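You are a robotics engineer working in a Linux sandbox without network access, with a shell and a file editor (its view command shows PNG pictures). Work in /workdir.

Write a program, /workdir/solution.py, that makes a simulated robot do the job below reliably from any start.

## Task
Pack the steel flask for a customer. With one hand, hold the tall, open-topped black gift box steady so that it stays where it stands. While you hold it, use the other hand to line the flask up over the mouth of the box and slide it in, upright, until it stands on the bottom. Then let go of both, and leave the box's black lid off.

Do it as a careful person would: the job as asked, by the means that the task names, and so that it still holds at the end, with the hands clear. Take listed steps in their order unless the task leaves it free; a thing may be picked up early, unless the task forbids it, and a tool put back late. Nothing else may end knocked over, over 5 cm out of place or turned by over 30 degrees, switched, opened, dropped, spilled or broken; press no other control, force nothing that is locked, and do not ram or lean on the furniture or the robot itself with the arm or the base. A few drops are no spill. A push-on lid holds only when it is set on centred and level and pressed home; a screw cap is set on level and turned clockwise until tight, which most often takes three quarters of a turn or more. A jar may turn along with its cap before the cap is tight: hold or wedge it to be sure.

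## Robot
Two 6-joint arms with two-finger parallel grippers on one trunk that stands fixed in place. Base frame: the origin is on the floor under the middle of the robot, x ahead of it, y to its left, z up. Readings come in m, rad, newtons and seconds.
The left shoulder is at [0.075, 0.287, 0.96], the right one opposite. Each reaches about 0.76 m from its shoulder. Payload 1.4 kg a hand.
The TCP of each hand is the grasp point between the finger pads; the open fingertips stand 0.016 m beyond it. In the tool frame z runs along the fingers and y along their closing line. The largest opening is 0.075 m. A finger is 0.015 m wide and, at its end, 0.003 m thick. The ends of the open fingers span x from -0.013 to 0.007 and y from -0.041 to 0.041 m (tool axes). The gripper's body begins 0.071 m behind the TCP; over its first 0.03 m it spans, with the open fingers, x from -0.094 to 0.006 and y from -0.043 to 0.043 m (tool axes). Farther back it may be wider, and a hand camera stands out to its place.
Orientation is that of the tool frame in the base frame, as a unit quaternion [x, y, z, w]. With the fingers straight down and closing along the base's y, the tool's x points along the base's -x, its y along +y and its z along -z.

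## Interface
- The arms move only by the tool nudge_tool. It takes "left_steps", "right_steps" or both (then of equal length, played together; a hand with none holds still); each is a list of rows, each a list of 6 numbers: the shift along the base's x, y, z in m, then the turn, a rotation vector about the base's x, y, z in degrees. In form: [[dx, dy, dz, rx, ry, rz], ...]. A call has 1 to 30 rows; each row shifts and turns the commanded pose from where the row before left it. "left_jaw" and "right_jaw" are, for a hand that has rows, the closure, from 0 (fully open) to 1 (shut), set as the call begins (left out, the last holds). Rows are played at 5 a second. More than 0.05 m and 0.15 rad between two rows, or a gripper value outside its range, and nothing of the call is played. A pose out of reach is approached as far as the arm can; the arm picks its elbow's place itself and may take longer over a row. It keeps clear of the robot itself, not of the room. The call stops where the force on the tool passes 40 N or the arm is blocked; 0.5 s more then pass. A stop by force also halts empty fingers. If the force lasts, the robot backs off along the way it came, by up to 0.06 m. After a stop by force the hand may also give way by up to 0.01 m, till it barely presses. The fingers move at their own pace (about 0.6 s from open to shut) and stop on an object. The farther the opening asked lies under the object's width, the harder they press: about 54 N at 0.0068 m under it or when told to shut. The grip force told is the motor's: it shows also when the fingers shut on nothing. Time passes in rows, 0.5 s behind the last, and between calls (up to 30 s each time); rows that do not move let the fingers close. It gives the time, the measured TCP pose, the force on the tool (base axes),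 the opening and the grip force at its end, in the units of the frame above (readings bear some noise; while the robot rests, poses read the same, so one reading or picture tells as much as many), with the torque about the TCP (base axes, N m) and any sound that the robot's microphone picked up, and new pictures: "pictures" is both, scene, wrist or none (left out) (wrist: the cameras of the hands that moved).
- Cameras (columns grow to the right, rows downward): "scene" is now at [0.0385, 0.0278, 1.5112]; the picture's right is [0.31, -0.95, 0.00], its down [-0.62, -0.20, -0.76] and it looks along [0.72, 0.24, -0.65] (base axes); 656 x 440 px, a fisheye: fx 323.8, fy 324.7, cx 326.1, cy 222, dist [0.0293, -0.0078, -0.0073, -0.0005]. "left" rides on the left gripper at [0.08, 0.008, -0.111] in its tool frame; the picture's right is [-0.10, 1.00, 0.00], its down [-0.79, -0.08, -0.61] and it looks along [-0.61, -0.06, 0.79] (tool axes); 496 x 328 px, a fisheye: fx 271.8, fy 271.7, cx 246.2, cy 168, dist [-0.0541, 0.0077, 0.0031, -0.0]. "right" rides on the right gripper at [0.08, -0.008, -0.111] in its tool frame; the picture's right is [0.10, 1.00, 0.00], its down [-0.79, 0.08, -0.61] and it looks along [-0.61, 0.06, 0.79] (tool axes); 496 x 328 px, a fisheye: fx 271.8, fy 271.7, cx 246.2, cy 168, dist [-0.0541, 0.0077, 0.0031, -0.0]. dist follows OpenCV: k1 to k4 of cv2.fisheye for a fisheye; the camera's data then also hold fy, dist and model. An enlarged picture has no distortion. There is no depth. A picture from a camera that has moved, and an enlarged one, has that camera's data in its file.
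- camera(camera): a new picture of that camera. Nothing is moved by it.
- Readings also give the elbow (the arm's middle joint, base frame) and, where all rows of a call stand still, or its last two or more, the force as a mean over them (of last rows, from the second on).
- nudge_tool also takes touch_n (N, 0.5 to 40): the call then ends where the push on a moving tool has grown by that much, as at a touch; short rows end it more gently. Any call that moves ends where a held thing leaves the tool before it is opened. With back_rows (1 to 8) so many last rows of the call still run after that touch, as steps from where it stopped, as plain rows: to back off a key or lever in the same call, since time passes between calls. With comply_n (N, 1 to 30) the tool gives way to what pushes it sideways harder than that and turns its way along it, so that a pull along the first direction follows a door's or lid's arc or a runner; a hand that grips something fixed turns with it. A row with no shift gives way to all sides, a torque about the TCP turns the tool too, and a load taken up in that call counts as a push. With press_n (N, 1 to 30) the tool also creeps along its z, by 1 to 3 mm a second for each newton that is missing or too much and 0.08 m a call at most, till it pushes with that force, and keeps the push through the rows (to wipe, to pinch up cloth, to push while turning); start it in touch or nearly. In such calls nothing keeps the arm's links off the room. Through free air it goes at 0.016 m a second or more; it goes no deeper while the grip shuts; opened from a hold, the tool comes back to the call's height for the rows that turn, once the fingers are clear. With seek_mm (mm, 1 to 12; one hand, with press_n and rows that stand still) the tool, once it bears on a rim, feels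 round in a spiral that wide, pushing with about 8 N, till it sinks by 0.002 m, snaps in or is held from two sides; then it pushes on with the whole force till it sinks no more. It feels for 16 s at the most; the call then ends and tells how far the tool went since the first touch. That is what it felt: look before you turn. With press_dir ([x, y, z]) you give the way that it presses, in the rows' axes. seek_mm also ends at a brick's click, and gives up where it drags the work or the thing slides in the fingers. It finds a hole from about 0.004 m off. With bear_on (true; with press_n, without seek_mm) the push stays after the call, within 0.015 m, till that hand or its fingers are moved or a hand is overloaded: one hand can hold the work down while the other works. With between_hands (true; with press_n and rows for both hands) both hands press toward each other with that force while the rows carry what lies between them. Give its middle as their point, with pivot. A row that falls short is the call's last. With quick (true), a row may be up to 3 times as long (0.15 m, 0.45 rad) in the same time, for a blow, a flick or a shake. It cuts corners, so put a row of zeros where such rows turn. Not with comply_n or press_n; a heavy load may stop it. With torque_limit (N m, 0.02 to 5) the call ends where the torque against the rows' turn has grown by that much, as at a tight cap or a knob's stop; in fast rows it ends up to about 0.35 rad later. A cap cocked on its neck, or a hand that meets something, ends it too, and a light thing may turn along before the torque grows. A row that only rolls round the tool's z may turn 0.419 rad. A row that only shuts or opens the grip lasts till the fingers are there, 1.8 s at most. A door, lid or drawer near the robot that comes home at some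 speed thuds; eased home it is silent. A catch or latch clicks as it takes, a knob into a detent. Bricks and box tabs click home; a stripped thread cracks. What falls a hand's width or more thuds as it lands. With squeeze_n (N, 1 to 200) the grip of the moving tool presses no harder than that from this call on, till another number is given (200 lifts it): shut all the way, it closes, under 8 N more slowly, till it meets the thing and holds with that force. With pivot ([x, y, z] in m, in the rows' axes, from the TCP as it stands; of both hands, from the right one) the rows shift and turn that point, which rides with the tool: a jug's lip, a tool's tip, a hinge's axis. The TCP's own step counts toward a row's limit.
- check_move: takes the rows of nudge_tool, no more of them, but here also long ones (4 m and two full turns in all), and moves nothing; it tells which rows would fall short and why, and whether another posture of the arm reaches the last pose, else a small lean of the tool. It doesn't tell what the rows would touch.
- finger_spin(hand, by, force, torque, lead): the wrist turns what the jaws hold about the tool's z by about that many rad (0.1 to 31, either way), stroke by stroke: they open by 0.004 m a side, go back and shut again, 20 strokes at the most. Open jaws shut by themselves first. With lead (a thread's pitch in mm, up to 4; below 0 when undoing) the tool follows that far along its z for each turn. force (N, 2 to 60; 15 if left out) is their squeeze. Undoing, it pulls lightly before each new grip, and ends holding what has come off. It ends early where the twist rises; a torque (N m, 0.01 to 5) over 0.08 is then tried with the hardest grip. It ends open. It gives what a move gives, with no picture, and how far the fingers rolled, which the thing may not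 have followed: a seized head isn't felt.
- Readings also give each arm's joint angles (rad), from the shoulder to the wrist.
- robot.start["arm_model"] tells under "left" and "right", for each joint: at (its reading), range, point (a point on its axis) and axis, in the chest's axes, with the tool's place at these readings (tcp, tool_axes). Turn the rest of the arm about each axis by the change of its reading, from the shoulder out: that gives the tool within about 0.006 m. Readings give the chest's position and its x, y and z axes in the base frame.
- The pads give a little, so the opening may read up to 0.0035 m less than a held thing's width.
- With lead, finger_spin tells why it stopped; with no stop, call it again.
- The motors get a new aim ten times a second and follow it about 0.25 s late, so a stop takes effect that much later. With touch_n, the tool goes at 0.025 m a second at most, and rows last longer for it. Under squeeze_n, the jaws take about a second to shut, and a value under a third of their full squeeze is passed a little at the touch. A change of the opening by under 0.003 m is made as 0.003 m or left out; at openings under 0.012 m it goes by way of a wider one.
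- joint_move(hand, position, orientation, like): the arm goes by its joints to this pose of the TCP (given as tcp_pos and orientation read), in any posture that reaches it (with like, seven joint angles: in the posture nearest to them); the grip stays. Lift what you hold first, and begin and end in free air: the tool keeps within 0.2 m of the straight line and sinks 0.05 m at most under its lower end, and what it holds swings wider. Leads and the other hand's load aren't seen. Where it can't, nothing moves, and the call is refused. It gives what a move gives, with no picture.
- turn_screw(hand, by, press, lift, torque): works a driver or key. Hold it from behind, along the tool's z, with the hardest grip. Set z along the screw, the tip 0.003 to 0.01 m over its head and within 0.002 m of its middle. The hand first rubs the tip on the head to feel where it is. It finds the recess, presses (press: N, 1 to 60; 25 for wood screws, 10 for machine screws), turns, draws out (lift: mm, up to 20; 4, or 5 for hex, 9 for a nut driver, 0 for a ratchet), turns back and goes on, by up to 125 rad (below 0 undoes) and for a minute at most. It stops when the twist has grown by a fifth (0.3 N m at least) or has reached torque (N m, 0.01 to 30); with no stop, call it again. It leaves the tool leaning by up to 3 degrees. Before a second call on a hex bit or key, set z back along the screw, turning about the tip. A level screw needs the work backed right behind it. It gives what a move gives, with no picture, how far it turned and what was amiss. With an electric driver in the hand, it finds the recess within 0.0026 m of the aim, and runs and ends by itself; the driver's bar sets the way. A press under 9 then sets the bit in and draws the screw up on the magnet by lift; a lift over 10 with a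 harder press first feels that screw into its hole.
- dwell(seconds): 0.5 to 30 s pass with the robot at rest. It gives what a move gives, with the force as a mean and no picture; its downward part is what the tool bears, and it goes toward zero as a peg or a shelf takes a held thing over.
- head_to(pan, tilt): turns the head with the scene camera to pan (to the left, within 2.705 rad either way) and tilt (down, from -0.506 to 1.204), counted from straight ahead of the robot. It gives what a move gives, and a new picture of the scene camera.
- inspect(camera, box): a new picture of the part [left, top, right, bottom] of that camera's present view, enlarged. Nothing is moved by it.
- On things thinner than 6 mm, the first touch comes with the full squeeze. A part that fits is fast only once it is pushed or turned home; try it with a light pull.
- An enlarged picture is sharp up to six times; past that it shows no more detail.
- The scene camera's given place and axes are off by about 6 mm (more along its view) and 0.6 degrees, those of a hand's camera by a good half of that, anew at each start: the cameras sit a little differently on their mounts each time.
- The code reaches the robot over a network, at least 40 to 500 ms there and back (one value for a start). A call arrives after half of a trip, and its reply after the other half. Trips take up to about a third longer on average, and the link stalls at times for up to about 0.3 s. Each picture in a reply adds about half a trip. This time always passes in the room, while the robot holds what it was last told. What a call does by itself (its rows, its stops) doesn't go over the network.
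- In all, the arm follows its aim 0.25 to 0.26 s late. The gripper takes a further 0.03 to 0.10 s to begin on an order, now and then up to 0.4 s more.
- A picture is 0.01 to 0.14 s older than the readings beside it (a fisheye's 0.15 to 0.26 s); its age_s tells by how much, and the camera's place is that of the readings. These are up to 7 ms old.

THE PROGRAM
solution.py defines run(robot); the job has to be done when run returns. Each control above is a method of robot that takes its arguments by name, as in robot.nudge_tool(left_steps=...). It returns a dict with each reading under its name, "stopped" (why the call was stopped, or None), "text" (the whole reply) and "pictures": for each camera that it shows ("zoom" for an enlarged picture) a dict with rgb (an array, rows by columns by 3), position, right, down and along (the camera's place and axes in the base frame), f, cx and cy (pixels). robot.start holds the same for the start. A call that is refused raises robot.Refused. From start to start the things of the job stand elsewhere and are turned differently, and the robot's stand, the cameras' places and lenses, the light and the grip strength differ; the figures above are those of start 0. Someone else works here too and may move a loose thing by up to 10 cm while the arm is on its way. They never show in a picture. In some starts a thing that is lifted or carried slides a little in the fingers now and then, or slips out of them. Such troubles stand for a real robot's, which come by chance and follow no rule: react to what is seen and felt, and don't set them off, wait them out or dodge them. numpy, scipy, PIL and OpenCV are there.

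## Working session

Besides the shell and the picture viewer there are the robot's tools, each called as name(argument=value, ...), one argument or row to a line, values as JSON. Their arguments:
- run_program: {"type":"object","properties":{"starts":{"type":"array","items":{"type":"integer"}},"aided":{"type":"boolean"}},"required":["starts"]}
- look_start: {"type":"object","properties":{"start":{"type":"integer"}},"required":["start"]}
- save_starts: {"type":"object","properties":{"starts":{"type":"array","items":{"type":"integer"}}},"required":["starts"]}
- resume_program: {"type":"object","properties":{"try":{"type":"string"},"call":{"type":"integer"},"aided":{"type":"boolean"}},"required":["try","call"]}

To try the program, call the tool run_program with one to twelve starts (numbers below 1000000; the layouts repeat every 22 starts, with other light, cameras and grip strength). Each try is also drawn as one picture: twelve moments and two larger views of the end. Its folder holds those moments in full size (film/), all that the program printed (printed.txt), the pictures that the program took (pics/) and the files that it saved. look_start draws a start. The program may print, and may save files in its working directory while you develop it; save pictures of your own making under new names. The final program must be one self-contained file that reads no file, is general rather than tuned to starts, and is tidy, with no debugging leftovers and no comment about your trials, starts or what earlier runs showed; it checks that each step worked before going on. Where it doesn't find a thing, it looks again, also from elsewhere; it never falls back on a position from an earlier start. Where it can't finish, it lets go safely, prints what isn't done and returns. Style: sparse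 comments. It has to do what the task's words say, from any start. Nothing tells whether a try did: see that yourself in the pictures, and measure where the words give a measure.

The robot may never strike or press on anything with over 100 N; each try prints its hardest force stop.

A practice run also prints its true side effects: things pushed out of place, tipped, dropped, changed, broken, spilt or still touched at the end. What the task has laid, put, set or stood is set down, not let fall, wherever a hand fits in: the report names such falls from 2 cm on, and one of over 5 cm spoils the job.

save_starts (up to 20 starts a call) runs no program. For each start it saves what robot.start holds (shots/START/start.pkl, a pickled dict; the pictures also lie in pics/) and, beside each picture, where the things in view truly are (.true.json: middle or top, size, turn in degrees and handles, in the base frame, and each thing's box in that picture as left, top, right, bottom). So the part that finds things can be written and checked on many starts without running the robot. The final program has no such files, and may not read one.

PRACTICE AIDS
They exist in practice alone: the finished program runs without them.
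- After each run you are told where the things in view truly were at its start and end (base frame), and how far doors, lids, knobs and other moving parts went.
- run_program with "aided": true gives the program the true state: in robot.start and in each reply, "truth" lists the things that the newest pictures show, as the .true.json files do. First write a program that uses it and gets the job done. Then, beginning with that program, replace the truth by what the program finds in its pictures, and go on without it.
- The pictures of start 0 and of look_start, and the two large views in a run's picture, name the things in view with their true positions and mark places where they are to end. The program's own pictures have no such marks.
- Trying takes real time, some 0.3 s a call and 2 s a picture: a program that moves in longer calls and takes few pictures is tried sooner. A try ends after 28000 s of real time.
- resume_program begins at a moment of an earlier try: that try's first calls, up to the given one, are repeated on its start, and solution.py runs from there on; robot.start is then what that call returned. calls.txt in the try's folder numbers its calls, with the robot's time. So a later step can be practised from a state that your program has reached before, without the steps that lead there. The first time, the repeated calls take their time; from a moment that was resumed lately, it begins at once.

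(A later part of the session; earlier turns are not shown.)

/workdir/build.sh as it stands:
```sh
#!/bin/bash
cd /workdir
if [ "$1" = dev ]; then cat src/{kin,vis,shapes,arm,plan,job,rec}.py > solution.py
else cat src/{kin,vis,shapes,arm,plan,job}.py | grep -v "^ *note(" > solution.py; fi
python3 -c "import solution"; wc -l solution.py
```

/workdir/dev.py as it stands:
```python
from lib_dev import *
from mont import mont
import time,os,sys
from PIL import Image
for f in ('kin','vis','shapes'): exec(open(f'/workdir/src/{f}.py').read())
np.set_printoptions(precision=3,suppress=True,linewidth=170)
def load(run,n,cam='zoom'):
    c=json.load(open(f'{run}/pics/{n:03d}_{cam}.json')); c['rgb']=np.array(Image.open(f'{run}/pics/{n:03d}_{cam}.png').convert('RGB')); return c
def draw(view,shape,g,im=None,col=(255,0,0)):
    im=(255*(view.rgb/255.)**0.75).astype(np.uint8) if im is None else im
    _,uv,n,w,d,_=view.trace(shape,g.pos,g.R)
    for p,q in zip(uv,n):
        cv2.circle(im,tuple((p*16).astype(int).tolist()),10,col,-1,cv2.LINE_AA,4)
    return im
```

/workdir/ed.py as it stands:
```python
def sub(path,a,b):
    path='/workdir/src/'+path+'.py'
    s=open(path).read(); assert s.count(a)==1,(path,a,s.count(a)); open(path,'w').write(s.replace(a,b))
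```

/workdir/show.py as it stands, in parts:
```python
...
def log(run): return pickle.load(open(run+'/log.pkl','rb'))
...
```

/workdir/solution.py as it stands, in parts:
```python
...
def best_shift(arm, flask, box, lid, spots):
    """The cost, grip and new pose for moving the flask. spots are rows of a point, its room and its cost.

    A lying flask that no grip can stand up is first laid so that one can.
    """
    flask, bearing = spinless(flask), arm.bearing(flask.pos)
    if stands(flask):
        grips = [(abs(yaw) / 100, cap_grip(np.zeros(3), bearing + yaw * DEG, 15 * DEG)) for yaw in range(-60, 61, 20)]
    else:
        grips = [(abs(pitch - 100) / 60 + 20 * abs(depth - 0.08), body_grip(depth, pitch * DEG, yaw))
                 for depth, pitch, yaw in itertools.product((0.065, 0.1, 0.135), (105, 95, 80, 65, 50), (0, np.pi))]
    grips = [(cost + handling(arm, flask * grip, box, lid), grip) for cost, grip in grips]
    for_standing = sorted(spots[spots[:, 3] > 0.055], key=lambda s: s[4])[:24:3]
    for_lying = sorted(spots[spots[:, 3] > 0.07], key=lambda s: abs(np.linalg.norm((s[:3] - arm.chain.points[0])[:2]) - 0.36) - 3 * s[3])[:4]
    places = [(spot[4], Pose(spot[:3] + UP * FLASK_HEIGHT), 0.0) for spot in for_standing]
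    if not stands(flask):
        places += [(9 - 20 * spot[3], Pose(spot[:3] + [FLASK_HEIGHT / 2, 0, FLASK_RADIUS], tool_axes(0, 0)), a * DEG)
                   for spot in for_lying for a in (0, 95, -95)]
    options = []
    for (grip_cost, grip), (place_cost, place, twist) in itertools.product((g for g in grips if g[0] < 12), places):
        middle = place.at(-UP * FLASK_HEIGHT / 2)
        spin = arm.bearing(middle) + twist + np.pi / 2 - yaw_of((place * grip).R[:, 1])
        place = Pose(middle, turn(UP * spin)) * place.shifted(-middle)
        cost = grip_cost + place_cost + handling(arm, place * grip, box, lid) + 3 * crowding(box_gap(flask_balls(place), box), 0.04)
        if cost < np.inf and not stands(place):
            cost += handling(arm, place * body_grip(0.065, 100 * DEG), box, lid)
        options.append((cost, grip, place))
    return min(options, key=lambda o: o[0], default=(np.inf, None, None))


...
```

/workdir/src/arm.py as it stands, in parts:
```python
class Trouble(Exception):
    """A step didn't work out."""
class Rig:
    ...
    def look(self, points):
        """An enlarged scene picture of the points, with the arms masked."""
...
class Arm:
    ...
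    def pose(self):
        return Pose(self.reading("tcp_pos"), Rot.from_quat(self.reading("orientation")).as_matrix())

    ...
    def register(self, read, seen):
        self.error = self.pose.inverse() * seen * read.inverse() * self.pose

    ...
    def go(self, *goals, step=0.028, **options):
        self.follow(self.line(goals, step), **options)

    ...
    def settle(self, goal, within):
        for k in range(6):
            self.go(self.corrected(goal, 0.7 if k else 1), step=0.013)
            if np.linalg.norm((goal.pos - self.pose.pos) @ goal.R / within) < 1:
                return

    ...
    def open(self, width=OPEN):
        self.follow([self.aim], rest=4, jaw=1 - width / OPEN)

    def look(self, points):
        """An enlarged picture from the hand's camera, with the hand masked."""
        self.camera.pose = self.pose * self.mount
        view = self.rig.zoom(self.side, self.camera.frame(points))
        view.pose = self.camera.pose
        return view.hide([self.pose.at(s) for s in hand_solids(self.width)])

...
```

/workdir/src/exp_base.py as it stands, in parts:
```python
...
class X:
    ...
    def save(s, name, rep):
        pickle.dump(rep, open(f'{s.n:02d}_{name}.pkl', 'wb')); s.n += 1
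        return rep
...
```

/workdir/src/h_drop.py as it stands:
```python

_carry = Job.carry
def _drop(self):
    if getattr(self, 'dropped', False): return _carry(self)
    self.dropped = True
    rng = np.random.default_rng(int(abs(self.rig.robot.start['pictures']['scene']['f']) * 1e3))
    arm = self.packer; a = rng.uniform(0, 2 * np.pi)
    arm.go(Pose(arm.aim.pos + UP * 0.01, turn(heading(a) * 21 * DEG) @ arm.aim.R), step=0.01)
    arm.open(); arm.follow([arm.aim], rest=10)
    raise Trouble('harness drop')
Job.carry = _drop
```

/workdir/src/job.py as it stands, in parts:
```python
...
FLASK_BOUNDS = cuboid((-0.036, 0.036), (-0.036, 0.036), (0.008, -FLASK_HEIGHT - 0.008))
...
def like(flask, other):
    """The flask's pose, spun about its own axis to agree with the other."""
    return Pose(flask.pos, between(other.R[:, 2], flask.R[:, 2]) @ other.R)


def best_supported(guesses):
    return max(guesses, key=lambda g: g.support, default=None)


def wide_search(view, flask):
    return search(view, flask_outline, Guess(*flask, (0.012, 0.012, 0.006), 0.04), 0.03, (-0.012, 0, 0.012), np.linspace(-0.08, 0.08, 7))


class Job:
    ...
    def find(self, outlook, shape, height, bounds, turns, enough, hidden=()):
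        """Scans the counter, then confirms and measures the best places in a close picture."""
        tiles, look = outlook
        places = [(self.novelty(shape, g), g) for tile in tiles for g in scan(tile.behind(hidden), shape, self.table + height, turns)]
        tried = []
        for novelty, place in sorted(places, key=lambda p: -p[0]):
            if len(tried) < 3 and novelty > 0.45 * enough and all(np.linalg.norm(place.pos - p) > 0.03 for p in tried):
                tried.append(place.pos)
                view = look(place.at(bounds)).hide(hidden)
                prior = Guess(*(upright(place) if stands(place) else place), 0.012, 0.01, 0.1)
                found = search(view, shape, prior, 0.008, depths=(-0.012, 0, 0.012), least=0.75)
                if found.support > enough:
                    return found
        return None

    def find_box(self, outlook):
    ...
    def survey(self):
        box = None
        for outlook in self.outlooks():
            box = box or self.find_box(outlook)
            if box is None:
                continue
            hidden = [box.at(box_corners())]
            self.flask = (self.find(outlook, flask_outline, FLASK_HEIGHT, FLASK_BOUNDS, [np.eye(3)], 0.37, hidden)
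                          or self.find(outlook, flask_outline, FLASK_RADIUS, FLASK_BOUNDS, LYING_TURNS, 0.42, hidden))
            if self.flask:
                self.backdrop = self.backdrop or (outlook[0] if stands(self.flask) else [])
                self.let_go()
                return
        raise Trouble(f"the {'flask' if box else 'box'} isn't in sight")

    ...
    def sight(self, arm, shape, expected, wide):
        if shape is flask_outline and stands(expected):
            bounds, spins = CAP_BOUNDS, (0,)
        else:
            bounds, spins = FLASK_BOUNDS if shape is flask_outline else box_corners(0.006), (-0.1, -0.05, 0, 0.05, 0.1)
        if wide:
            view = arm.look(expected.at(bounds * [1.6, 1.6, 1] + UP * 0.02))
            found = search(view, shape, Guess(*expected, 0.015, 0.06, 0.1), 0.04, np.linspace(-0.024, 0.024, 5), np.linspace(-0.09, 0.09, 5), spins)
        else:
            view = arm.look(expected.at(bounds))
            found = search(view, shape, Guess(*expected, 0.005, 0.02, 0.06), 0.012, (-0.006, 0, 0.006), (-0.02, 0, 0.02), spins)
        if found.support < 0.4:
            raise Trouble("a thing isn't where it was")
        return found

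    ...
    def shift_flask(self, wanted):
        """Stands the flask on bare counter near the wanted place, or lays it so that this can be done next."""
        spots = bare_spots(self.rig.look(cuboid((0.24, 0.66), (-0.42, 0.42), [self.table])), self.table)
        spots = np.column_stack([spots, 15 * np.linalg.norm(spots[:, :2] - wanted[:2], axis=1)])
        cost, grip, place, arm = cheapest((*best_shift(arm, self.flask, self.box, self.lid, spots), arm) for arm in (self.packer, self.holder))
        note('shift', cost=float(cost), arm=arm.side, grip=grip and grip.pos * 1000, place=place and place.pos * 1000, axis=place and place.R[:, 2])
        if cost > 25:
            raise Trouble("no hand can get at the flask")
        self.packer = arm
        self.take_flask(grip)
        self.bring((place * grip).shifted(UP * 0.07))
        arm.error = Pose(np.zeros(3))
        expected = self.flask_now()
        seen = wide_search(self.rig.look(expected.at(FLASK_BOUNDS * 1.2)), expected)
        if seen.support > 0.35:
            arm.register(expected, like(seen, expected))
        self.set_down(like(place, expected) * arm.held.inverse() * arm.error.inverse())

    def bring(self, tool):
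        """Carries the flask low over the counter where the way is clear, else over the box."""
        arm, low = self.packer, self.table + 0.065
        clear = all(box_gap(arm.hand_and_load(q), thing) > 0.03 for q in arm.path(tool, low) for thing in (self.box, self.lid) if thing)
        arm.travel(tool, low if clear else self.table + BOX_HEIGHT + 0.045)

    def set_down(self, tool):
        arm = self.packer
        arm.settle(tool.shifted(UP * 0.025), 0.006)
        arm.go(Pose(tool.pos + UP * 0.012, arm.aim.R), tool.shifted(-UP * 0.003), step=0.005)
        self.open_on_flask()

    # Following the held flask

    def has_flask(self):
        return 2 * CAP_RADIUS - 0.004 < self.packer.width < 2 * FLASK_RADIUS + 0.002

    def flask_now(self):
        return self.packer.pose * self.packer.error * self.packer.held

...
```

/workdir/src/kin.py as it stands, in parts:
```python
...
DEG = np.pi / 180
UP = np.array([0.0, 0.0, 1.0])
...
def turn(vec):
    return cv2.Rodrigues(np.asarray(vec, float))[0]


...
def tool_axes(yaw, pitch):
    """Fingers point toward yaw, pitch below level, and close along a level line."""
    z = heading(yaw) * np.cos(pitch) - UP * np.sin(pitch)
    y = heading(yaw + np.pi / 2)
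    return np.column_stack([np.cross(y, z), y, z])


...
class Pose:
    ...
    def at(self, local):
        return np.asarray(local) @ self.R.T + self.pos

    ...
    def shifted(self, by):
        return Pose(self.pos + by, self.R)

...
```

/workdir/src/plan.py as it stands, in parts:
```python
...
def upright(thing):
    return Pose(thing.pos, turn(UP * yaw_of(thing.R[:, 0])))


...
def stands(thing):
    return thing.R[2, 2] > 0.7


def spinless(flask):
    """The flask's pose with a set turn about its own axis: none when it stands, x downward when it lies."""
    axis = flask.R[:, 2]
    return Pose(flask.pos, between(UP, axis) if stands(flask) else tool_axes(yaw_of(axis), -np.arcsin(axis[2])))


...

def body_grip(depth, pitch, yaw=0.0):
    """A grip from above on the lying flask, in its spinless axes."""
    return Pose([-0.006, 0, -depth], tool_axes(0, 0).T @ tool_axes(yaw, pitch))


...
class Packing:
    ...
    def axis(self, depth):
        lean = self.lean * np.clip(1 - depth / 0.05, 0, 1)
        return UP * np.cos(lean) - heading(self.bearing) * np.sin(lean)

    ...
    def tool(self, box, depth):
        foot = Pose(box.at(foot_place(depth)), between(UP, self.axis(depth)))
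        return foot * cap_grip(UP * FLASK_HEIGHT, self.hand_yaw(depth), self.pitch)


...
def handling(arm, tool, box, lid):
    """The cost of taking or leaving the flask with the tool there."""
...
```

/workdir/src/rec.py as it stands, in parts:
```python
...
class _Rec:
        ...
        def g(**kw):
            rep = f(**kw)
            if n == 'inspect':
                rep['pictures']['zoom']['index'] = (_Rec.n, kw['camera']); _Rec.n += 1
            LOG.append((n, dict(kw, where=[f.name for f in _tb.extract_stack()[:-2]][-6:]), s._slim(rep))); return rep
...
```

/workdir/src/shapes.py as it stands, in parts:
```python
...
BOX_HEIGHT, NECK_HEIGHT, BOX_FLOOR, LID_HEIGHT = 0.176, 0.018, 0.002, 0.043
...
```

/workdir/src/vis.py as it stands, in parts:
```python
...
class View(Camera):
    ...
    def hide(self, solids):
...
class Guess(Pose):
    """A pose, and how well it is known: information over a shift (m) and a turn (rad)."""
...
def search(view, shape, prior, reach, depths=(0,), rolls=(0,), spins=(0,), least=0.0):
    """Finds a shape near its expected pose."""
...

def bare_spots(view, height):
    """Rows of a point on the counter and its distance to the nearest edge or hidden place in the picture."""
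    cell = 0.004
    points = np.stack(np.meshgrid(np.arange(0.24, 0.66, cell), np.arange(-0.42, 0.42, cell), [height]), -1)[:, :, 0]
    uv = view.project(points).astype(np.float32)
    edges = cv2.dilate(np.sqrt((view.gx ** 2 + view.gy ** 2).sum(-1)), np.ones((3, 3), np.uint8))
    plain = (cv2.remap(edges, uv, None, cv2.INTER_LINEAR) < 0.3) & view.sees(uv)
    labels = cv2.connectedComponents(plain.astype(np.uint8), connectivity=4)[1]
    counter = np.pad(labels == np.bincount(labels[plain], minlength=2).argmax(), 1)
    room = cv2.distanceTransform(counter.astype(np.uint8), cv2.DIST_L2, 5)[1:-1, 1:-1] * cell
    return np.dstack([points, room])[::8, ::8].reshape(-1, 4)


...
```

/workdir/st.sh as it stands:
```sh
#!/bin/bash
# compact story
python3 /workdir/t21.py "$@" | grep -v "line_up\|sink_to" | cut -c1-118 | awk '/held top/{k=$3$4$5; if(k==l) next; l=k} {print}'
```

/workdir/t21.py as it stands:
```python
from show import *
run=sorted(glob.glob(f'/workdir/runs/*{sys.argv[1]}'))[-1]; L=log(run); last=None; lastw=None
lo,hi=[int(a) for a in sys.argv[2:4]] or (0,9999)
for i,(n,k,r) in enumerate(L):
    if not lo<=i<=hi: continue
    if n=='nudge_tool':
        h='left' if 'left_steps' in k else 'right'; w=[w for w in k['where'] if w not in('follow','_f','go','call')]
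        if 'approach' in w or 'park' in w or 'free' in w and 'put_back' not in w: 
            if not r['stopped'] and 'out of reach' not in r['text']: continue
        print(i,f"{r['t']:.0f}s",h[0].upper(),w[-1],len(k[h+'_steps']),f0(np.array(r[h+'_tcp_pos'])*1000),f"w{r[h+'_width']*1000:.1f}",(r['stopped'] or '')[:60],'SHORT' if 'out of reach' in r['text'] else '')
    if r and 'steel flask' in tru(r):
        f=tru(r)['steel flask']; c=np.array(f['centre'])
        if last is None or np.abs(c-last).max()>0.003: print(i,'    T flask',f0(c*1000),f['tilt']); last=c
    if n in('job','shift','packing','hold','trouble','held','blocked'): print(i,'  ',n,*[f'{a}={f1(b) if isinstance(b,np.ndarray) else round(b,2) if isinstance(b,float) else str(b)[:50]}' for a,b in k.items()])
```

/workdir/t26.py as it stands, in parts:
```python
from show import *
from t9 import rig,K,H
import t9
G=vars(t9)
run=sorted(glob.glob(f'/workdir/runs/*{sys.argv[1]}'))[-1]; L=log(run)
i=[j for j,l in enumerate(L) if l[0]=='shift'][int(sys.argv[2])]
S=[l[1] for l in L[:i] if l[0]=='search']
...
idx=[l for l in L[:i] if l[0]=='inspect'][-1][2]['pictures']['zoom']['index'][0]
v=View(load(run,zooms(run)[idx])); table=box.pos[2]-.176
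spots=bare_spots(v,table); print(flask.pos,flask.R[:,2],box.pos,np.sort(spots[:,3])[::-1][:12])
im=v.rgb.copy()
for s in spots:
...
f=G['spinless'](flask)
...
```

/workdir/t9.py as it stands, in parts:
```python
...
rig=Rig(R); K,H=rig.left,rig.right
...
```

View /workdir/pics/m.png

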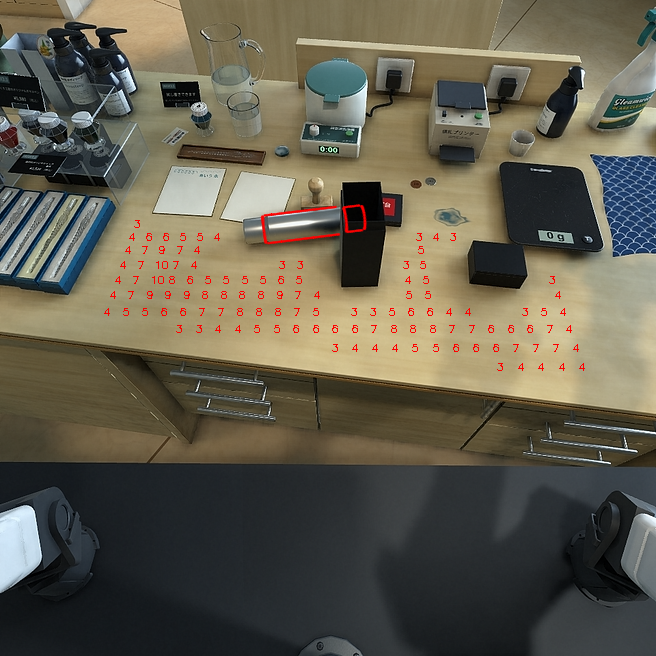

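```bash
cd /workdir && python3 - <<'E'
from ed import *
sub('job','''        tried = []
        for novelty, place in sorted(places, key=lambda p: -p[0]):
            if len(tried) < 3 and novelty > 0.45 * enough and all(np.linalg.norm(place.pos - p) > 0.03 for p in tried):
                tried.append(place.pos)
                view = look(place.at(bounds)).hide(hidden)
                prior = Guess(*(upright(place) if stands(place) else place), 0.012, 0.01, 0.1)
                found = search(view, shape, prior, 0.008, depths=(-0.012, 0, 0.012), least=0.75)
                if found.support > enough:
                    return found
        return None
''','''        tried = []
        for novelty, place in sorted(places, key=lambda p: -p[0]):
            if novelty > 0.45 * enough and all(np.linalg.norm(place.pos - g.pos) > 0.03 for g in tried):
                view = look(place.at(bounds)).hide(hidden)
                prior = Guess(*(upright(place) if stands(place) else place), 0.012, 0.01, 0.1)
                tried.append(search(view, shape, prior, 0.008, depths=(-0.012, 0, 0.012), least=0.75))
                if len(tried) == 3 or stands(place) and tried[-1].support > enough + 0.12:
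                    break
        return best_supported(g for g in tried if g.support > enough)
''')
sub('job','''        if found.support < 0.4:
            raise Trouble("a thing isn't where it was")''','''        if found.support < (0.4 if stands(expected) else 0.28):
            raise Trouble("a thing isn't where it was")''')
sub('job','''        self.bring((place * grip).shifted(UP * 0.07))
        arm.error = Pose(np.zeros(3))
        expected = self.flask_now()
        seen = wide_search(self.rig.look(expected.at(FLASK_BOUNDS * 1.2)), expected)
        if seen.support > 0.35:
            arm.register(expected, like(seen, expected))
''','''        offset = (arm.pose * arm.error).pos - arm.pose.pos
        self.bring((place * grip).shifted(UP * 0.07 - offset))
        arm.register(arm.pose, arm.pose.shifted(offset))
        expected = self.flask_now()
        seen = wide_search(self.rig.look(expected.at(FLASK_BOUNDS * 1.2)), expected)
        if seen.support > 0.35:
            arm.register(arm.pose * arm.held, like(seen, expected))
''')
sub('job','''    def set_down(self, tool):
        arm = self.packer
        arm.settle(tool.shifted(UP * 0.025), 0.006)
        arm.go(Pose(tool.pos + UP * 0.012, arm.aim.R), tool.shifted(-UP * 0.003), step=0.005)
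''','''    def set_down(self, tool):
        """Lowers the flask till the counter keeps the hand from following its aim."""
        arm = self.packer
        arm.settle(tool.shifted(UP * 0.025), 0.006)
        arm.go(Pose(tool.pos + UP * 0.012, arm.aim.R), tool.shifted(-UP * 0.003), step=0.005)
        for _ in range(8):
            if arm.pose.pos[2] - arm.aim.pos[2] > 0.009:
                break
            arm.go(arm.aim.shifted(-UP * 0.005), step=0.004)
        arm.go(arm.aim.shifted(UP * 0.006), step=0.004)
''')
sub('plan','''def body_grip(depth, pitch, yaw=0.0):
    """A grip from above on the lying flask, in its spinless axes."""
    return Pose([-0.006, 0, -depth], tool_axes(0, 0).T @ tool_axes(yaw, pitch))
''','''def body_grip(depth, pitch, yaw=0.0, roll=0.0):
    """A grip from above on the lying flask, in its spinless axes. roll is about the flask's axis."""
    return Pose([-0.006, 0, -depth], turn(UP * roll) @ tool_axes(0, 0).T @ tool_axes(yaw, pitch))
''')
E
cat > t27.py <<'E'
from t9 import *
box=Pose([.499,-.051,.985]); 
print(spinless(Pose([.5,0,.835],tool_axes(1.7,0)))*body_grip(.065,100*DEG) and (spinless(Pose([.5,0,.835],tool_axes(1.7,0)))*body_grip(.065,100*DEG)).pos)
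for top in ([0.563,0.164,.835],[0.60,0.10,.835]):
  f=spinless(Pose(top,tool_axes(99*DEG,0)))
  for roll in (0,-15,15,-25,25):
    for d in (0.065,0.1): print(roll,d,[[round(float(handling(K,f*body_grip(d,p*DEG,y,roll*DEG),box,None)),1) for p in (105,95,80,65,50)] for y in (0,np.pi)])
E
python3 t27.py
```

```text
[ 0.508 -0.064  0.841]
0 0.065 [[inf, inf, inf, inf, inf], [inf, inf, inf, inf, 0.2]]
0 0.1 [[inf, inf, inf, inf, inf], [inf, inf, inf, inf, inf]]
-15 0.065 [[0.8, 1.5, inf, inf, inf], [inf, inf, 0.8, 0.0, 0.0]]
-15 0.1 [[3.2, inf, inf, inf, inf], [inf, inf, inf, 0.2, 0.0]]
15 0.065 [[inf, inf, inf, inf, inf], [inf, inf, inf, inf, inf]]
15 0.1 [[inf, inf, inf, inf, inf], [inf, inf, inf, inf, inf]]
-25 0.065 [[0.6, 1.7, inf, inf, inf], [inf, 121.6, 0.2, 0.0, 0.0]]
-25 0.1 [[5.6, inf, inf, inf, inf], [inf, inf, 52.5, 0.8, 0.0]]
25 0.065 [[inf, inf, inf, inf, inf], [inf, inf, inf, inf, inf]]
25 0.1 [[inf, inf, inf, inf, inf], [inf, inf, inf, inf, inf]]
0 0.065 [[inf, inf, inf, inf, inf], [inf, inf, inf, inf, inf]]
0 0.1 [[inf, inf, inf, inf, inf], [inf, inf, inf, inf, inf]]
-15 0.065 [[inf, inf, inf, inf, inf], [inf, inf, inf, inf, 2.3]]
-15 0.1 [[inf, inf, inf, inf, inf], [inf, inf, inf, inf, inf]]
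15 0.065 [[inf, inf, inf, inf, inf], [inf, inf, inf, inf, inf]]
15 0.1 [[inf, inf, inf, inf, inf], [inf, inf, inf, inf, inf]]
-25 0.065 [[25.6, inf, inf, inf, inf], [inf, inf, inf, 42.8, 4.0]]
-25 0.1 [[inf, inf, inf, inf, inf], [inf, inf, inf, inf, 51.3]]
25 0.065 [[inf, inf, inf, inf, inf], [inf, inf, inf, inf, inf]]
25 0.1 [[inf, inf, inf, inf, inf], [inf, inf, inf, inf, inf]]
```

```bash
cd /workdir && python3 - <<'E'
from ed import *
sub('plan','''        grips = [(abs(pitch - 100) / 60 + 20 * abs(depth - 0.08), body_grip(depth, pitch * DEG, yaw))
                 for depth, pitch, yaw in itertools.product((0.065, 0.1, 0.135), (105, 95, 80, 65, 50), (0, np.pi))]
    grips = [(cost + handling(arm, flask * grip, box, lid), grip) for cost, grip in grips]
''','''        grips = [(abs(pitch - 100) / 60 + 20 * abs(depth - 0.08) + abs(roll) / 12, body_grip(depth, pitch * DEG, yaw, roll * DEG))
                 for depth, pitch, yaw, roll in itertools.product((0.065, 0.1, 0.135), (105, 95, 80, 65, 50), (0, np.pi), (0, -16, 16))]
    grips = sorted(((cost + handling(arm, flask * grip, box, lid), grip) for cost, grip in grips), key=lambda g: g[0])[:20]
''')
sub('plan','def body_grip(depth, pitch, yaw=0.0, roll=0.0):','def body_grip(depth, pitch, yaw=0.0, roll=0.0):')
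E
./build.sh dev && cat src/h_drop.py >> solution.py
```

```text
1489 solution.py
```

run_program(
  starts=[227,238,240,237,248],
  aided=true,
)

```text
start 227: the program ran to its end; ended at 327 s after 176 calls; force stops 0; side effects: none; picture: runs/018_start227/film.png
truly, at the start (base frame, m): tall gift box middle [0.501, -0.045, 0.893], turned -178.0 degrees; steel flask middle [0.574, 0.059, 0.898], turned 142.0 degrees; black box lid middle [0.493, -0.286, 0.826], turned -97.0 degrees; souvenir stamp middle [0.643, 0.033, 0.844], turned -87.0 degrees; writing board middle [0.668, 0.151, 0.806], turned -101.0 degrees; pen box middle [0.543, 0.469, 0.822], turned -97.0 degrees; ink pad lid middle [0.632, -0.077, 0.82], turned to -0.0 degrees (shut 0.0, open 120.0); glass pen middle [0.543, 0.469, 0.834], turned -97.0 degrees; pen box lid middle [0.543, 0.469, 0.815], turned -97.0 degrees; ink pad middle [0.635, -0.077, 0.811], turned -97.0 degrees
truly, at the end (base frame, m): tall gift box middle [0.501, -0.046, 0.893], turned -178.0 degrees; steel flask middle [0.507, -0.047, 0.9], turned -7.0 degrees; glass pen middle [0.543, 0.469, 0.834], turned -97.0 degrees; pen box middle [0.543, 0.469, 0.822], turned -97.0 degrees; glass pen middle [0.552, 0.514, 0.834], turned -97.0 degrees; pen box lid middle [0.543, 0.469, 0.815], turned -97.0 degrees; pen box middle [0.55, 0.514, 0.822], turned -97.0 degrees; pen box lid middle [0.55, 0.514, 0.815], turned -97.0 degrees; glass pen middle [0.557, 0.558, 0.834], turned -97.0 degrees; pen box middle [0.559, 0.558, 0.822], turned -97.0 degrees; black box lid middle [0.493, -0.286, 0.826], turned -97.0 degrees; ink bottle cap middle [0.732, 0.47, 0.951], turned -87.0 degrees; nib guard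 middle [0.625, 0.505, 0.836], turned -97.0 degrees; price card middle [0.739, 0.564, 1.006], turned -100.0 degrees; pen box lid middle [0.559, 0.558, 0.815], turned -97.0 degrees; ink bottle cap middle [0.73, 0.532, 0.951], turned -69.0 degrees
truly, parts that move: ink pad lid turns from 0 (shut) to 120 (open) degrees: -0 at the start, -0 to -0 on the way, -0 at the end; parcel scale tare button slides from 0 (shut) to 2 (open) mm: -0 at the start, -0 to -0 on the way, -0 at the end; bath timer dial turns from 0 (shut) to 180 (open) degrees: 0 at the start, 0 to 0 on the way, 0 at the end; printer power switch slides from 0 (shut) to 10 (open) mm: 0 at the start, 0 to 0 on the way, 0 at the end; bath lid turns from 0 (shut) to 105 (open) degrees: -0 at the start, -0 to -0 on the way, -0 at the end; bath start key slides from 0 (shut) to 3 (open) mm: -0 at the start, -0 to -0 on the way, -0 at the end; second stock unit drawer slides from 0 (shut) to 515 (open) mm: 0 at the start, 0 to 0 on the way, 0 at the end; print key slides from 0 (shut) to 3 (open) mm: -0 at the start, -0 to -0 on the way, -0 at the end
Trouble: harness drop
The flask stands in the box.

start 238: the program ran to its end; ended at 616 s after 300 calls; force stops 0; side effects: none; picture: runs/018_start238/film.png
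truly, at the start (base frame, m): tall gift box middle [0.349, -0.128, 0.883], turned 12.0 degrees; steel flask middle [0.493, 0.134, 0.888], turned -141.0 degrees; tall gift box inside top [0.349, -0.128, 0.797], turned 12.0 degrees; black box lid middle [0.54, -0.247, 0.816], turned -85.0 degrees; souvenir stamp middle [0.619, 0.097, 0.834], turned -75.0 degrees; ink pad lid middle [0.631, -0.013, 0.81], turned to -0.0 degrees (shut 0.0, open 120.0); ink pad middle [0.634, -0.012, 0.801], turned -85.0 degrees; writing board middle [0.618, 0.217, 0.796], turned -89.0 degrees
truly, at the end (base frame, m): tall gift box middle [0.348, -0.128, 0.883], turned 11.0 degrees; steel flask middle [0.355, -0.126, 0.89], turned 10.0 degrees; ink bottle cap middle [0.613, 0.543, 0.941], turned -75.0 degrees; price card middle [0.6, 0.636, 0.996], turned -88.0 degrees; card holder middle [0.601, 0.636, 0.987], turned -88.0 degrees; ink bottle cap middle [0.599, 0.603, 0.941], turned -57.0 degrees; glass pen middle [0.429, 0.502, 0.824], turned -85.0 degrees; ink bottle middle [0.613, 0.543, 0.911], turned -75.0 degrees; glass pen middle [0.428, 0.547, 0.824], turned -85.0 degrees; pen box middle [0.429, 0.502, 0.812], turned -85.0 degrees; acrylic riser middle [0.631, 0.615, 0.923], turned -85.0 degrees; pen box lid middle [0.429, 0.502, 0.805], turned -85.0 degrees; price card middle [0.539, 0.623, 0.879], turned -85.0 degrees; pen box middle [0.426, 0.547, 0.812], turned -85.0 degrees; ink bottle middle [0.599, 0.603, 0.911], turned -57.0 degrees; glass pen middle [0.423, 0.592, 0.824], turned -85.0 degrees
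truly, parts that move: ink pad lid turns from 0 (shut) to 120 (open) degrees: -0 at the start, -0 to -0 on the way, -0 at the end; bath timer dial turns from 0 (shut) to 180 (open) degrees: 0 at the start, 0 to 0 on the way, 0 at the end; bath start key slides from 0 (shut) to 3 (open) mm: -0 at the start, -0 to -0 on the way, -0 at the end; bath lid turns from 0 (shut) to 105 (open) degrees: -0 at the start, -0 to -0 on the way, -0 at the end; second stock unit drawer slides from 0 (shut) to 515 (open) mm: 0 at the start, 0 to 0 on the way, 0 at the end; parcel scale tare button slides from 0 (shut) to 2 (open) mm: -0 at the start, -0 to -0 on the way, -0 at the end; printer power switch slides from 0 (shut) to 10 (open) mm: 0 at the start, 0 to 0 on the way, 0 at the end; print key slides from 0 (shut) to 3 (open) mm: -0 at the start, -0 to -0 on the way, -0 at the end
Trouble: harness drop
Trouble: stopped in row 7 (left hand): the held thing left the tool; the commanded pose is now the measured one
Trouble: stopped in row 7 (left hand): the held thing left the tool; the commanded pose is now the measured one
The flask stands in the box.

start 240: the program ran to its end; ended at 286 s after 165 calls; force stops 0; side effects: none; picture: runs/018_start240/film.png
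truly, at the start (base frame, m): tall gift box middle [0.373, -0.108, 0.893], turned -124.0 degrees; steel flask middle [0.403, 0.244, 0.898], turned 16.0 degrees; tall gift box inside top [0.373, -0.108, 0.807], turned -124.0 degrees; souvenir stamp middle [0.604, 0.113, 0.844], turned -74.0 degrees; black box lid middle [0.532, -0.233, 0.827], turned -84.0 degrees; writing board middle [0.601, 0.233, 0.806], turned -88.0 degrees; ink pad lid middle [0.619, 0.003, 0.821], turned to -0.0 degrees (shut 0.0, open 120.0); ink pad middle [0.622, 0.004, 0.811], turned -84.0 degrees
truly, at the end (base frame, m): tall gift box middle [0.373, -0.108, 0.893], turned -125.0 degrees; steel flask middle [0.377, -0.106, 0.9], turned -154.0 degrees; ink bottle cap middle [0.59, 0.559, 0.952], turned -74.0 degrees; price card middle [0.575, 0.651, 1.007], turned -87.0 degrees; ink bottle cap middle [0.574, 0.618, 0.952], turned -56.0 degrees; card holder middle [0.577, 0.652, 0.998], turned -87.0 degrees; glass pen middle [0.407, 0.514, 0.834], turned -84.0 degrees; ink bottle middle [0.59, 0.559, 0.922], turned -74.0 degrees; pen box middle [0.407, 0.514, 0.823], turned -84.0 degrees; glass pen middle [0.405, 0.559, 0.834], turned -84.0 degrees; acrylic riser middle [0.607, 0.631, 0.933], turned -84.0 degrees; pen box lid middle [0.407, 0.514, 0.816], turned -84.0 degrees; ink bottle middle [0.574, 0.618, 0.922], turned -56.0 degrees; price card middle [0.515, 0.637, 0.89], turned -84.0 degrees; pen box middle [0.403, 0.559, 0.823], turned -84.0 degrees; ink bottle cap middle [0.584, 0.668, 0.952], turned -79.0 degrees
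truly, parts that move: ink pad lid turns from 0 (shut) to 120 (open) degrees: -0 at the start, -0 to -0 on the way, -0 at the end; second stock unit drawer slides from 0 (shut) to 515 (open) mm: 0 at the start, 0 to 0 on the way, 0 at the end; bath timer dial turns from 0 (shut) to 180 (open) degrees: 0 at the start, 0 to 0 on the way, 0 at the end; bath start key slides from 0 (shut) to 3 (open) mm: -0 at the start, -0 to -0 on the way, -0 at the end; parcel scale tare button slides from 0 (shut) to 2 (open) mm: -0 at the start, -0 to -0 on the way, -0 at the end; printer power switch slides from 0 (shut) to 10 (open) mm: 0 at the start, 0 to 0 on the way, 0 at the end; bath lid turns from 0 (shut) to 105 (open) degrees: -0 at the start, -0 to -0 on the way, -0 at the end
Trouble: harness drop
The flask stands in the box.

start 237: the program ran to its end; ended at 201 s after 98 calls; force stops 0; side effects: none; picture: runs/018_start237/film.png
truly, at the start (base frame, m): tall gift box middle [0.425, 0.007, 0.891], turned -135.0 degrees; steel flask middle [0.487, 0.215, 0.896], turned 109.0 degrees; tall gift box inside top [0.425, 0.007, 0.805], turned -135.0 degrees; black box lid middle [0.583, -0.212, 0.824], turned -88.0 degrees; pen box middle [0.52, 0.542, 0.82], turned -88.0 degrees; glass pen middle [0.52, 0.542, 0.832], turned -88.0 degrees; pen box lid middle [0.52, 0.542, 0.813], turned -88.0 degrees; souvenir stamp middle [0.684, 0.126, 0.842], turned -78.0 degrees; writing board middle [0.691, 0.246, 0.804], turned -92.0 degrees; pen box middle [0.521, 0.588, 0.82], turned -88.0 degrees
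truly, at the end (base frame, m): tall gift box middle [0.425, 0.007, 0.891], turned -135.0 degrees; steel flask middle [0.534, 0.101, 0.828], turned 12.0 degrees; glass pen middle [0.52, 0.542, 0.832], turned -88.0 degrees; pen box middle [0.52, 0.542, 0.82], turned -88.0 degrees; pen box lid middle [0.52, 0.542, 0.813], turned -88.0 degrees; glass pen middle [0.523, 0.588, 0.832], turned -88.0 degrees; pen box middle [0.521, 0.588, 0.82], turned -88.0 degrees; pen box lid middle [0.521, 0.588, 0.813], turned -88.0 degrees; ink bottle cap middle [0.707, 0.572, 0.949], turned -78.0 degrees; glass pen middle [0.52, 0.633, 0.832], turned -88.0 degrees; nib guard middle [0.596, 0.59, 0.835], turned -88.0 degrees; pen box middle [0.522, 0.633, 0.82], turned -88.0 degrees; price card middle [0.699, 0.665, 1.005], turned -91.0 degrees; ink bottle cap middle [0.696, 0.632, 0.949], turned -60.0 degrees; ink bottle middle [0.707, 0.572, 0.919], turned -78.0 degrees; price card middle [0.638, 0.656, 0.887], turned -88.0 degrees
truly, parts that move: ink pad lid turns from 0 (shut) to 120 (open) degrees: -0 at the start, -0 to -0 on the way, -0 at the end; bath timer dial turns from 0 (shut) to 180 (open) degrees: 0 at the start, 0 to 0 on the way, 0 at the end; parcel scale tare button slides from 0 (shut) to 2 (open) mm: -0 at the start, -0 to -0 on the way, -0 at the end
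Trouble: stopped in row 4 (left hand): the held thing left the tool; the commanded pose is now the measured one
Trouble: no hand can get at the flask
Trouble: no hand can get at the flask
Trouble: no hand can get at the flask
Trouble: no hand can get at the flask
Not done: the flask isn't packed.

start 248: the program ran to its end; ended at 458 s after 203 calls; force stops 0; side effects: flask on the floor; picture: runs/018_start248/film.png
truly, at the start (base frame, m): tall gift box middle [0.503, -0.049, 0.889], turned 80.0 degrees; steel flask middle [0.475, 0.052, 0.894], turned -72.0 degrees; tall gift box inside top [0.503, -0.049, 0.803], turned 80.0 degrees; black box lid middle [0.639, -0.235, 0.823], turned -95.0 degrees
truly, at the end (base frame, m): tall gift box middle [0.504, -0.049, 0.889], turned 80.0 degrees; steel flask middle [0.438, 0.037, 0.026], turned -152.0 degrees; black box lid middle [0.639, -0.235, 0.823], turned -95.0 degrees; parcel scale tare button middle [0.701, -0.412, 0.82], slid to -0.0 (shut 0.0, open 0.002)
truly, parts that move: parcel scale tare button slides from 0 (shut) to 2 (open) mm: -0 at the start, -0 to -0 on the way, -0 at the end; ink pad lid turns from 0 (shut) to 120 (open) degrees: -0 at the start, -0 to -0 on the way, -0 at the end; top stock unit drawer slides from 0 (shut) to 515 (open) mm: 0 at the start, 0 to 0 on the way, 0 at the end; second stock unit drawer slides from 0 (shut) to 515 (open) mm: 0 at the start, 0 to 0 on the way, 0 at the end
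Trouble: harness drop
Trouble: the flask isn't in sight
Trouble: the fingers missed the flask
Trouble: the fingers missed the flask
Trouble: the fingers missed the flask
Not done: the flask isn't packed.
```

```bash
cd /workdir && python3 t26.py 018_start237 0 | sed 's/np.float64//g' | head -1; cp pics/m.png pics/a.png; python3 show.py 018_start237 sn 75 108 | cut -c1-140;  echo; ./st.sh 018_start248 84 999 | head; python3 show.py 018_start248 sn 100 260 | grep -v "left flask\|right flask" | cut -c1-130 | tail -32
```

```text
[0.498 0.186 0.823] [-0.367  0.93   0.002] [0.426 0.005 0.973] [0.098 0.079 0.077 0.074 0.072 0.072 0.072 0.068 0.068 0.068 0.068 0.068]
76    left flask d [1.5 -1.3 1.4] [0.8 1.3 -0.3] s0.72
80    left flask d [0.1 -0.1 -0.1] [0.2 0.3 -0.0] s0.73
81    held top=[-15.9 0.1 -3.3] axis=[-0.4 -13.6] same=0.726 new=0.733
83    trouble what=Trouble text=('stopped in row 4 (left hand): the held thing left the tool; the commanded pose is now the measured one',)
97    scene box d [-0.6 0.9 -0.3] [-0.2 -0.2 0.1] s0.88
98    scene cap_top d [12.2 11.9 0.7] [0.0 -0.0 -0.0] s0.23
99    packed at=[17.1 -0.1 12.8] box=0.883 cap=0.234
104    scene box d [1.2 -0.3 -1.1] [-0.0 0.6 -0.0] s0.88
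106    scene flask d [-5.5 -1.1 -0.8] [-0.0 0.3 -0.0] s0.25
108    scene flask d [-3.5 2.3 14.4] [-0.0 0.1 0.0] s0.27

84     T flask [475 53 894] 0
86 82s L take_weight 7 [476 50 999] w45.8  
86     T flask [473 52 919] 1
90    held top=[-14.4 -0.0 -4.8] axis=[-0.1 -14.5] same=0.72 new=0.74
91 85s L _drop 6 [485 54 1013] w45.6  
91     T flask [493 40 935] 16
93 87s L open 5 [482 52 1024] w74.6  
93     T flask [472 79 886] 43
95 90s L _drop 11 [482 52 1024] w74.6  
97    trouble what=Trouble text=('harness drop',)
127    scene flask d [2.2 0.6 -12.5] [-0.6 -0.3 -0.1] s0.27
129    scene flask d [-2.3 -0.0 4.1] [-0.4 -0.1 0.0] s0.25
131    scene flask d [-1.1 1.1 2.5] [-0.6 0.1 -0.2] s0.23
133    scene flask d [5.7 0.5 -11.2] [0.1 -0.0 0.2] s0.41
135    scene flask d [4.7 4.6 -19.0] [0.1 -0.0 0.1] s0.41
137    scene flask d [4.6 1.5 -18.5] [-0.1 0.0 0.2] s0.40
142    scene flask d [-0.6 0.5 -1.4] [-0.4 -0.0 0.0] s0.23
144    scene flask d [-0.9 -0.1 1.4] [0.0 0.2 -0.0] s0.24
146    scene flask d [1.6 0.9 -3.1] [-0.3 -0.1 -0.0] s0.26
148    scene flask d [6.0 -6.3 -14.6] [0.0 -0.0 0.5] s0.38
150    scene flask d [8.2 0.8 -16.4] [0.1 -0.0 0.3] s0.38
186    trouble what=Trouble text=("the flask isn't in sight",)
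188    scene box d [-0.2 0.0 0.2] [-0.0 0.0 -0.0] s0.82
189    scene cap_top d [-5.6 -14.3 -0.1] [-0.0 0.0 -0.0] s0.18
190    packed at=[-15.0 3.0 11.7] box=0.822 cap=0.183
195    scene box d [0.9 0.1 -0.7] [-0.6 0.3 -0.1] s0.82
197    scene flask d [-2.9 -0.2 5.2] [-0.2 0.0 0.0] s0.25
199    scene flask d [-6.3 4.3 8.0] [-0.3 0.3 -0.1] s0.25
201    scene flask d [4.7 1.3 -16.6] [-0.4 -0.6 0.0] s0.27
206    scene flask d [-8.7 -0.8 -4.0] [-0.4 0.0 0.0] s0.24
208    scene flask d [-3.0 2.2 11.3] [-0.4 0.2 0.0] s0.25
210    scene flask d [-0.1 0.5 -8.5] [-0.6 -0.1 -0.1] s0.26
212    scene flask d [-17.4 -5.6 29.5] [-0.1 0.0 -0.5] s0.44
214    scene flask d [-16.9 -4.6 28.6] [-0.1 0.0 -0.4] s0.43
216    scene flask d [5.7 -1.6 -11.7] [0.1 -0.0 0.2] s0.42
217    job cost=inf arm=left
219    shift cost=1.262 arm=left grip=[-6.0 0.0 -65.0] place=[528.0 124.0 976.4] axis=[0.0 0.0 1.0]
243    trouble what=Trouble text=('the fingers missed the flask',)
252    scene box d [3.5 -0.8 1.2] [-0.2 -0.0 -0.0] s0.79
253    scene cap_top d [-5.6 -13.4 -0.2] [-0.0 0.0 -0.0] s0.20
254    packed at=[-14.1 3.2 11.6] box=0.793 cap=0.202
259    scene box d [0.1 0.0 0.1] [-0.6 0.3 -0.1] s0.82
```

View /workdir/pics/a.png

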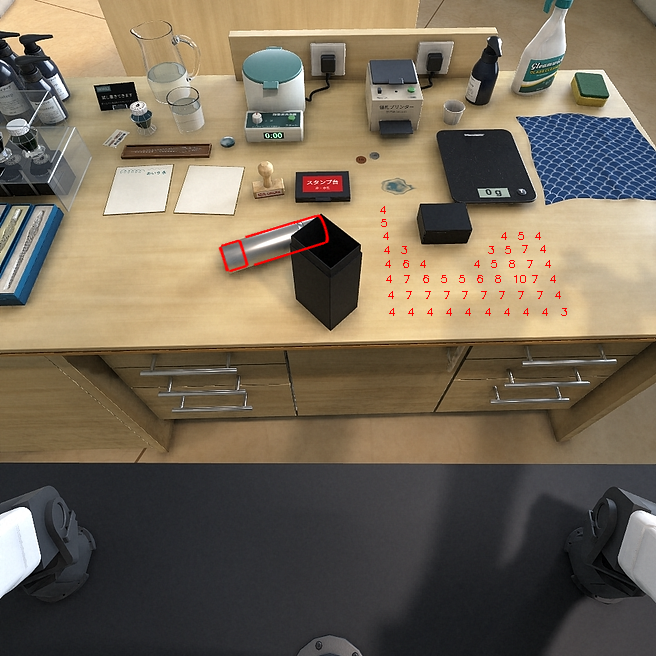

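```bash
cd /workdir && cat > t28.py <<'E'
from show import *
for run in sorted(glob.glob('/workdir/runs/01[3-9]_*')):
    L=log(run); out=[]
    for i,(n,k,r) in enumerate(L):
        if n=='shift':
            S=[l[1] for l in L[:i] if l[0]=='search' and l[1]['shape']=='flask_outline' and 'find' in l[1]['where']][-3:]
            S=[s for s in S if abs(s['out'][1][2,2])<.7]
            W=[]
            for l in L[i:]:
                if l[0] in('held','trouble'): break
                if l[0]=='search' and 'sight' in l[1]['where']: W.append(round(l[1]['out'][3]*100))
            if S: out.append(f"{[round(s['out'][3]*100) for s in S]} w{W[:2]} min{min(W,default=0)}")
    if out: print(run[14:],*out,sep=' | ')
E
python3 t28.py; python3 show.py 018_start248 p 420 212 216 $(python3 show.py 018_start248 s 219 243 | head -1 | cut -d' ' -f1)
```

```text
013_start122 | [57] w[51, 49] min41 | [56] w[63, 64] min63
016_start223 | [67] w[60, 62] min43 | [61] w[50, 54] min50
016_start229 | [67] w[63, 63] min52 | [67] w[63, 59] min51 | [58] w[57, 58] min52 | [63] w[] min0 | [63] w[66, 61] min54 | [57] w[57, 53] min53
017_start221 | [70] w[50, 55] min50
017_start224 | [51] w[51, 49] min49
017_start227 | [60] w[] min0 | [60] w[] min0 | [60] w[] min0 | [60] w[] min0
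017_start235 | [66] w[56, 52] min48
017_start238 | [68] w[46, 46] min41 | [58] w[42, 48] min38 | [58] w[43, 48] min38 | [59] w[43, 49] min38 | [58] w[41, 46] min38
017_start239 | [50] w[54, 55] min53 | [71] w[53, 56] min53
017_start241 | [65] w[52, 54] min47
018_start227 | [56, 38] w[60, 58] min55
018_start237 | [67, 53, 33] w[] min0 | [67, 53, 43] w[] min0 | [67, 53, 43] w[] min0 | [68, 53, 43] w[] min0
018_start238 | [68, 41, 49] w[46, 46] min40 | [61, 43, 41] w[43, 45] min43
018_start240 | [65, 50, 45] w[54, 57] min52
018_start248 | [44, 43, 42] w[34, 32] min31 | [43, 42, 44] w[33, 32] min31 | [43, 42, 43] w[34, 32] min31
```

View /workdir/pics/m.png

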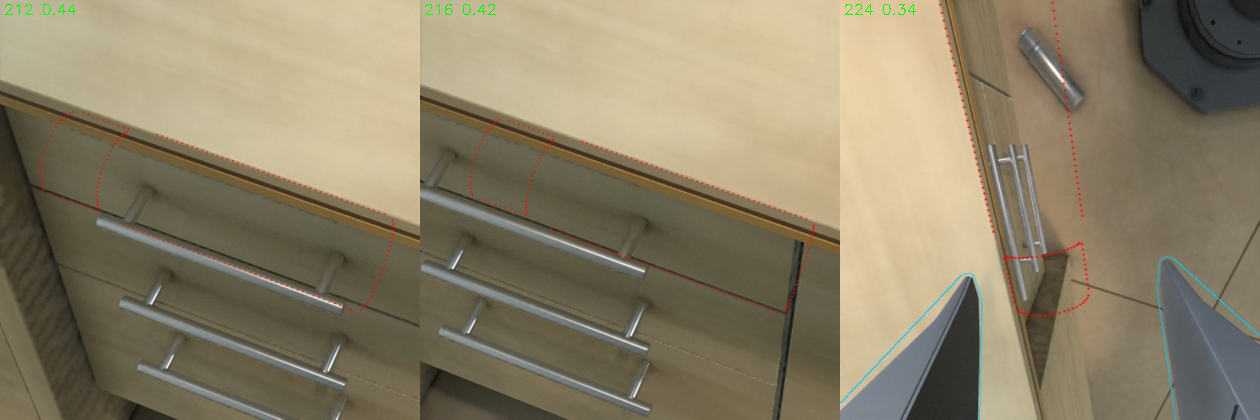

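```bash
cd /workdir && python3 - <<'E'
from ed import *
sub('job','LYING_TURNS, 0.42, hidden','LYING_TURNS, 0.47, hidden')
sub('job','if found.support < (0.4 if stands(expected) else 0.28):','if found.support < (0.4 if stands(expected) else 0.36 if wide else 0.3):')
sub('vis','''def bare_spots(view, height):
    """Rows of a point on the counter and its distance to the nearest edge or hidden place in the picture."""
    cell = 0.004
    points = np.stack(np.meshgrid(np.arange(0.24, 0.66, cell), np.arange(-0.42, 0.42, cell), [height]), -1)[:, :, 0]
''','''def bare_spots(view, known):
    """Rows of a point on the counter and its distance to the nearest edge or hidden place. known is a point on the counter."""
    cell = 0.004
    points = np.stack(np.meshgrid(np.arange(0.24, 0.66, cell), np.arange(-0.42, 0.42, cell), known[2:]), -1)[:, :, 0]
''')
sub('vis','''    counter = np.pad(labels == np.bincount(labels[plain], minlength=2).argmax(), 1)
''','''    large = np.bincount(labels.ravel())[labels] * cell ** 2 > 0.03
    counter = np.pad(large & np.isin(labels, labels[plain & (points[..., 0] > known[0])]), 1)
''')
sub('job','[self.table])), self.table)','[self.table])), self.box.at(-UP * BOX_HEIGHT))')
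E
sed -i 's/bare_spots(v,table)/bare_spots(v,box.pos-UP*.176)/' t26.py; python3 t26.py 018_start237 0 | head -1; cp pics/m.png pics/a.png; python3 t26.py 017_start241 0 | head -1; python3 -c "
from PIL import Image
a,b=Image.open('pics/a.png'),Image.open('pics/m.png'); c=Image.new('RGB',(1312,400)); c.paste(a,(0,0)); c.paste(b,(656,0)); c.save('pics/m.png')"
```

```text
[0.498 0.186 0.823] [-0.367  0.93   0.002] [0.426 0.005 0.973] [0.104 0.104 0.098 0.09  0.084 0.084 0.082 0.079 0.077 0.075 0.074 0.074]
[0.378 0.433 0.813] [-0.517  0.856 -0.009] [0.553 0.07  0.965] [0.1   0.098 0.094 0.093 0.092 0.088 0.085 0.084 0.078 0.078 0.077 0.076]
```

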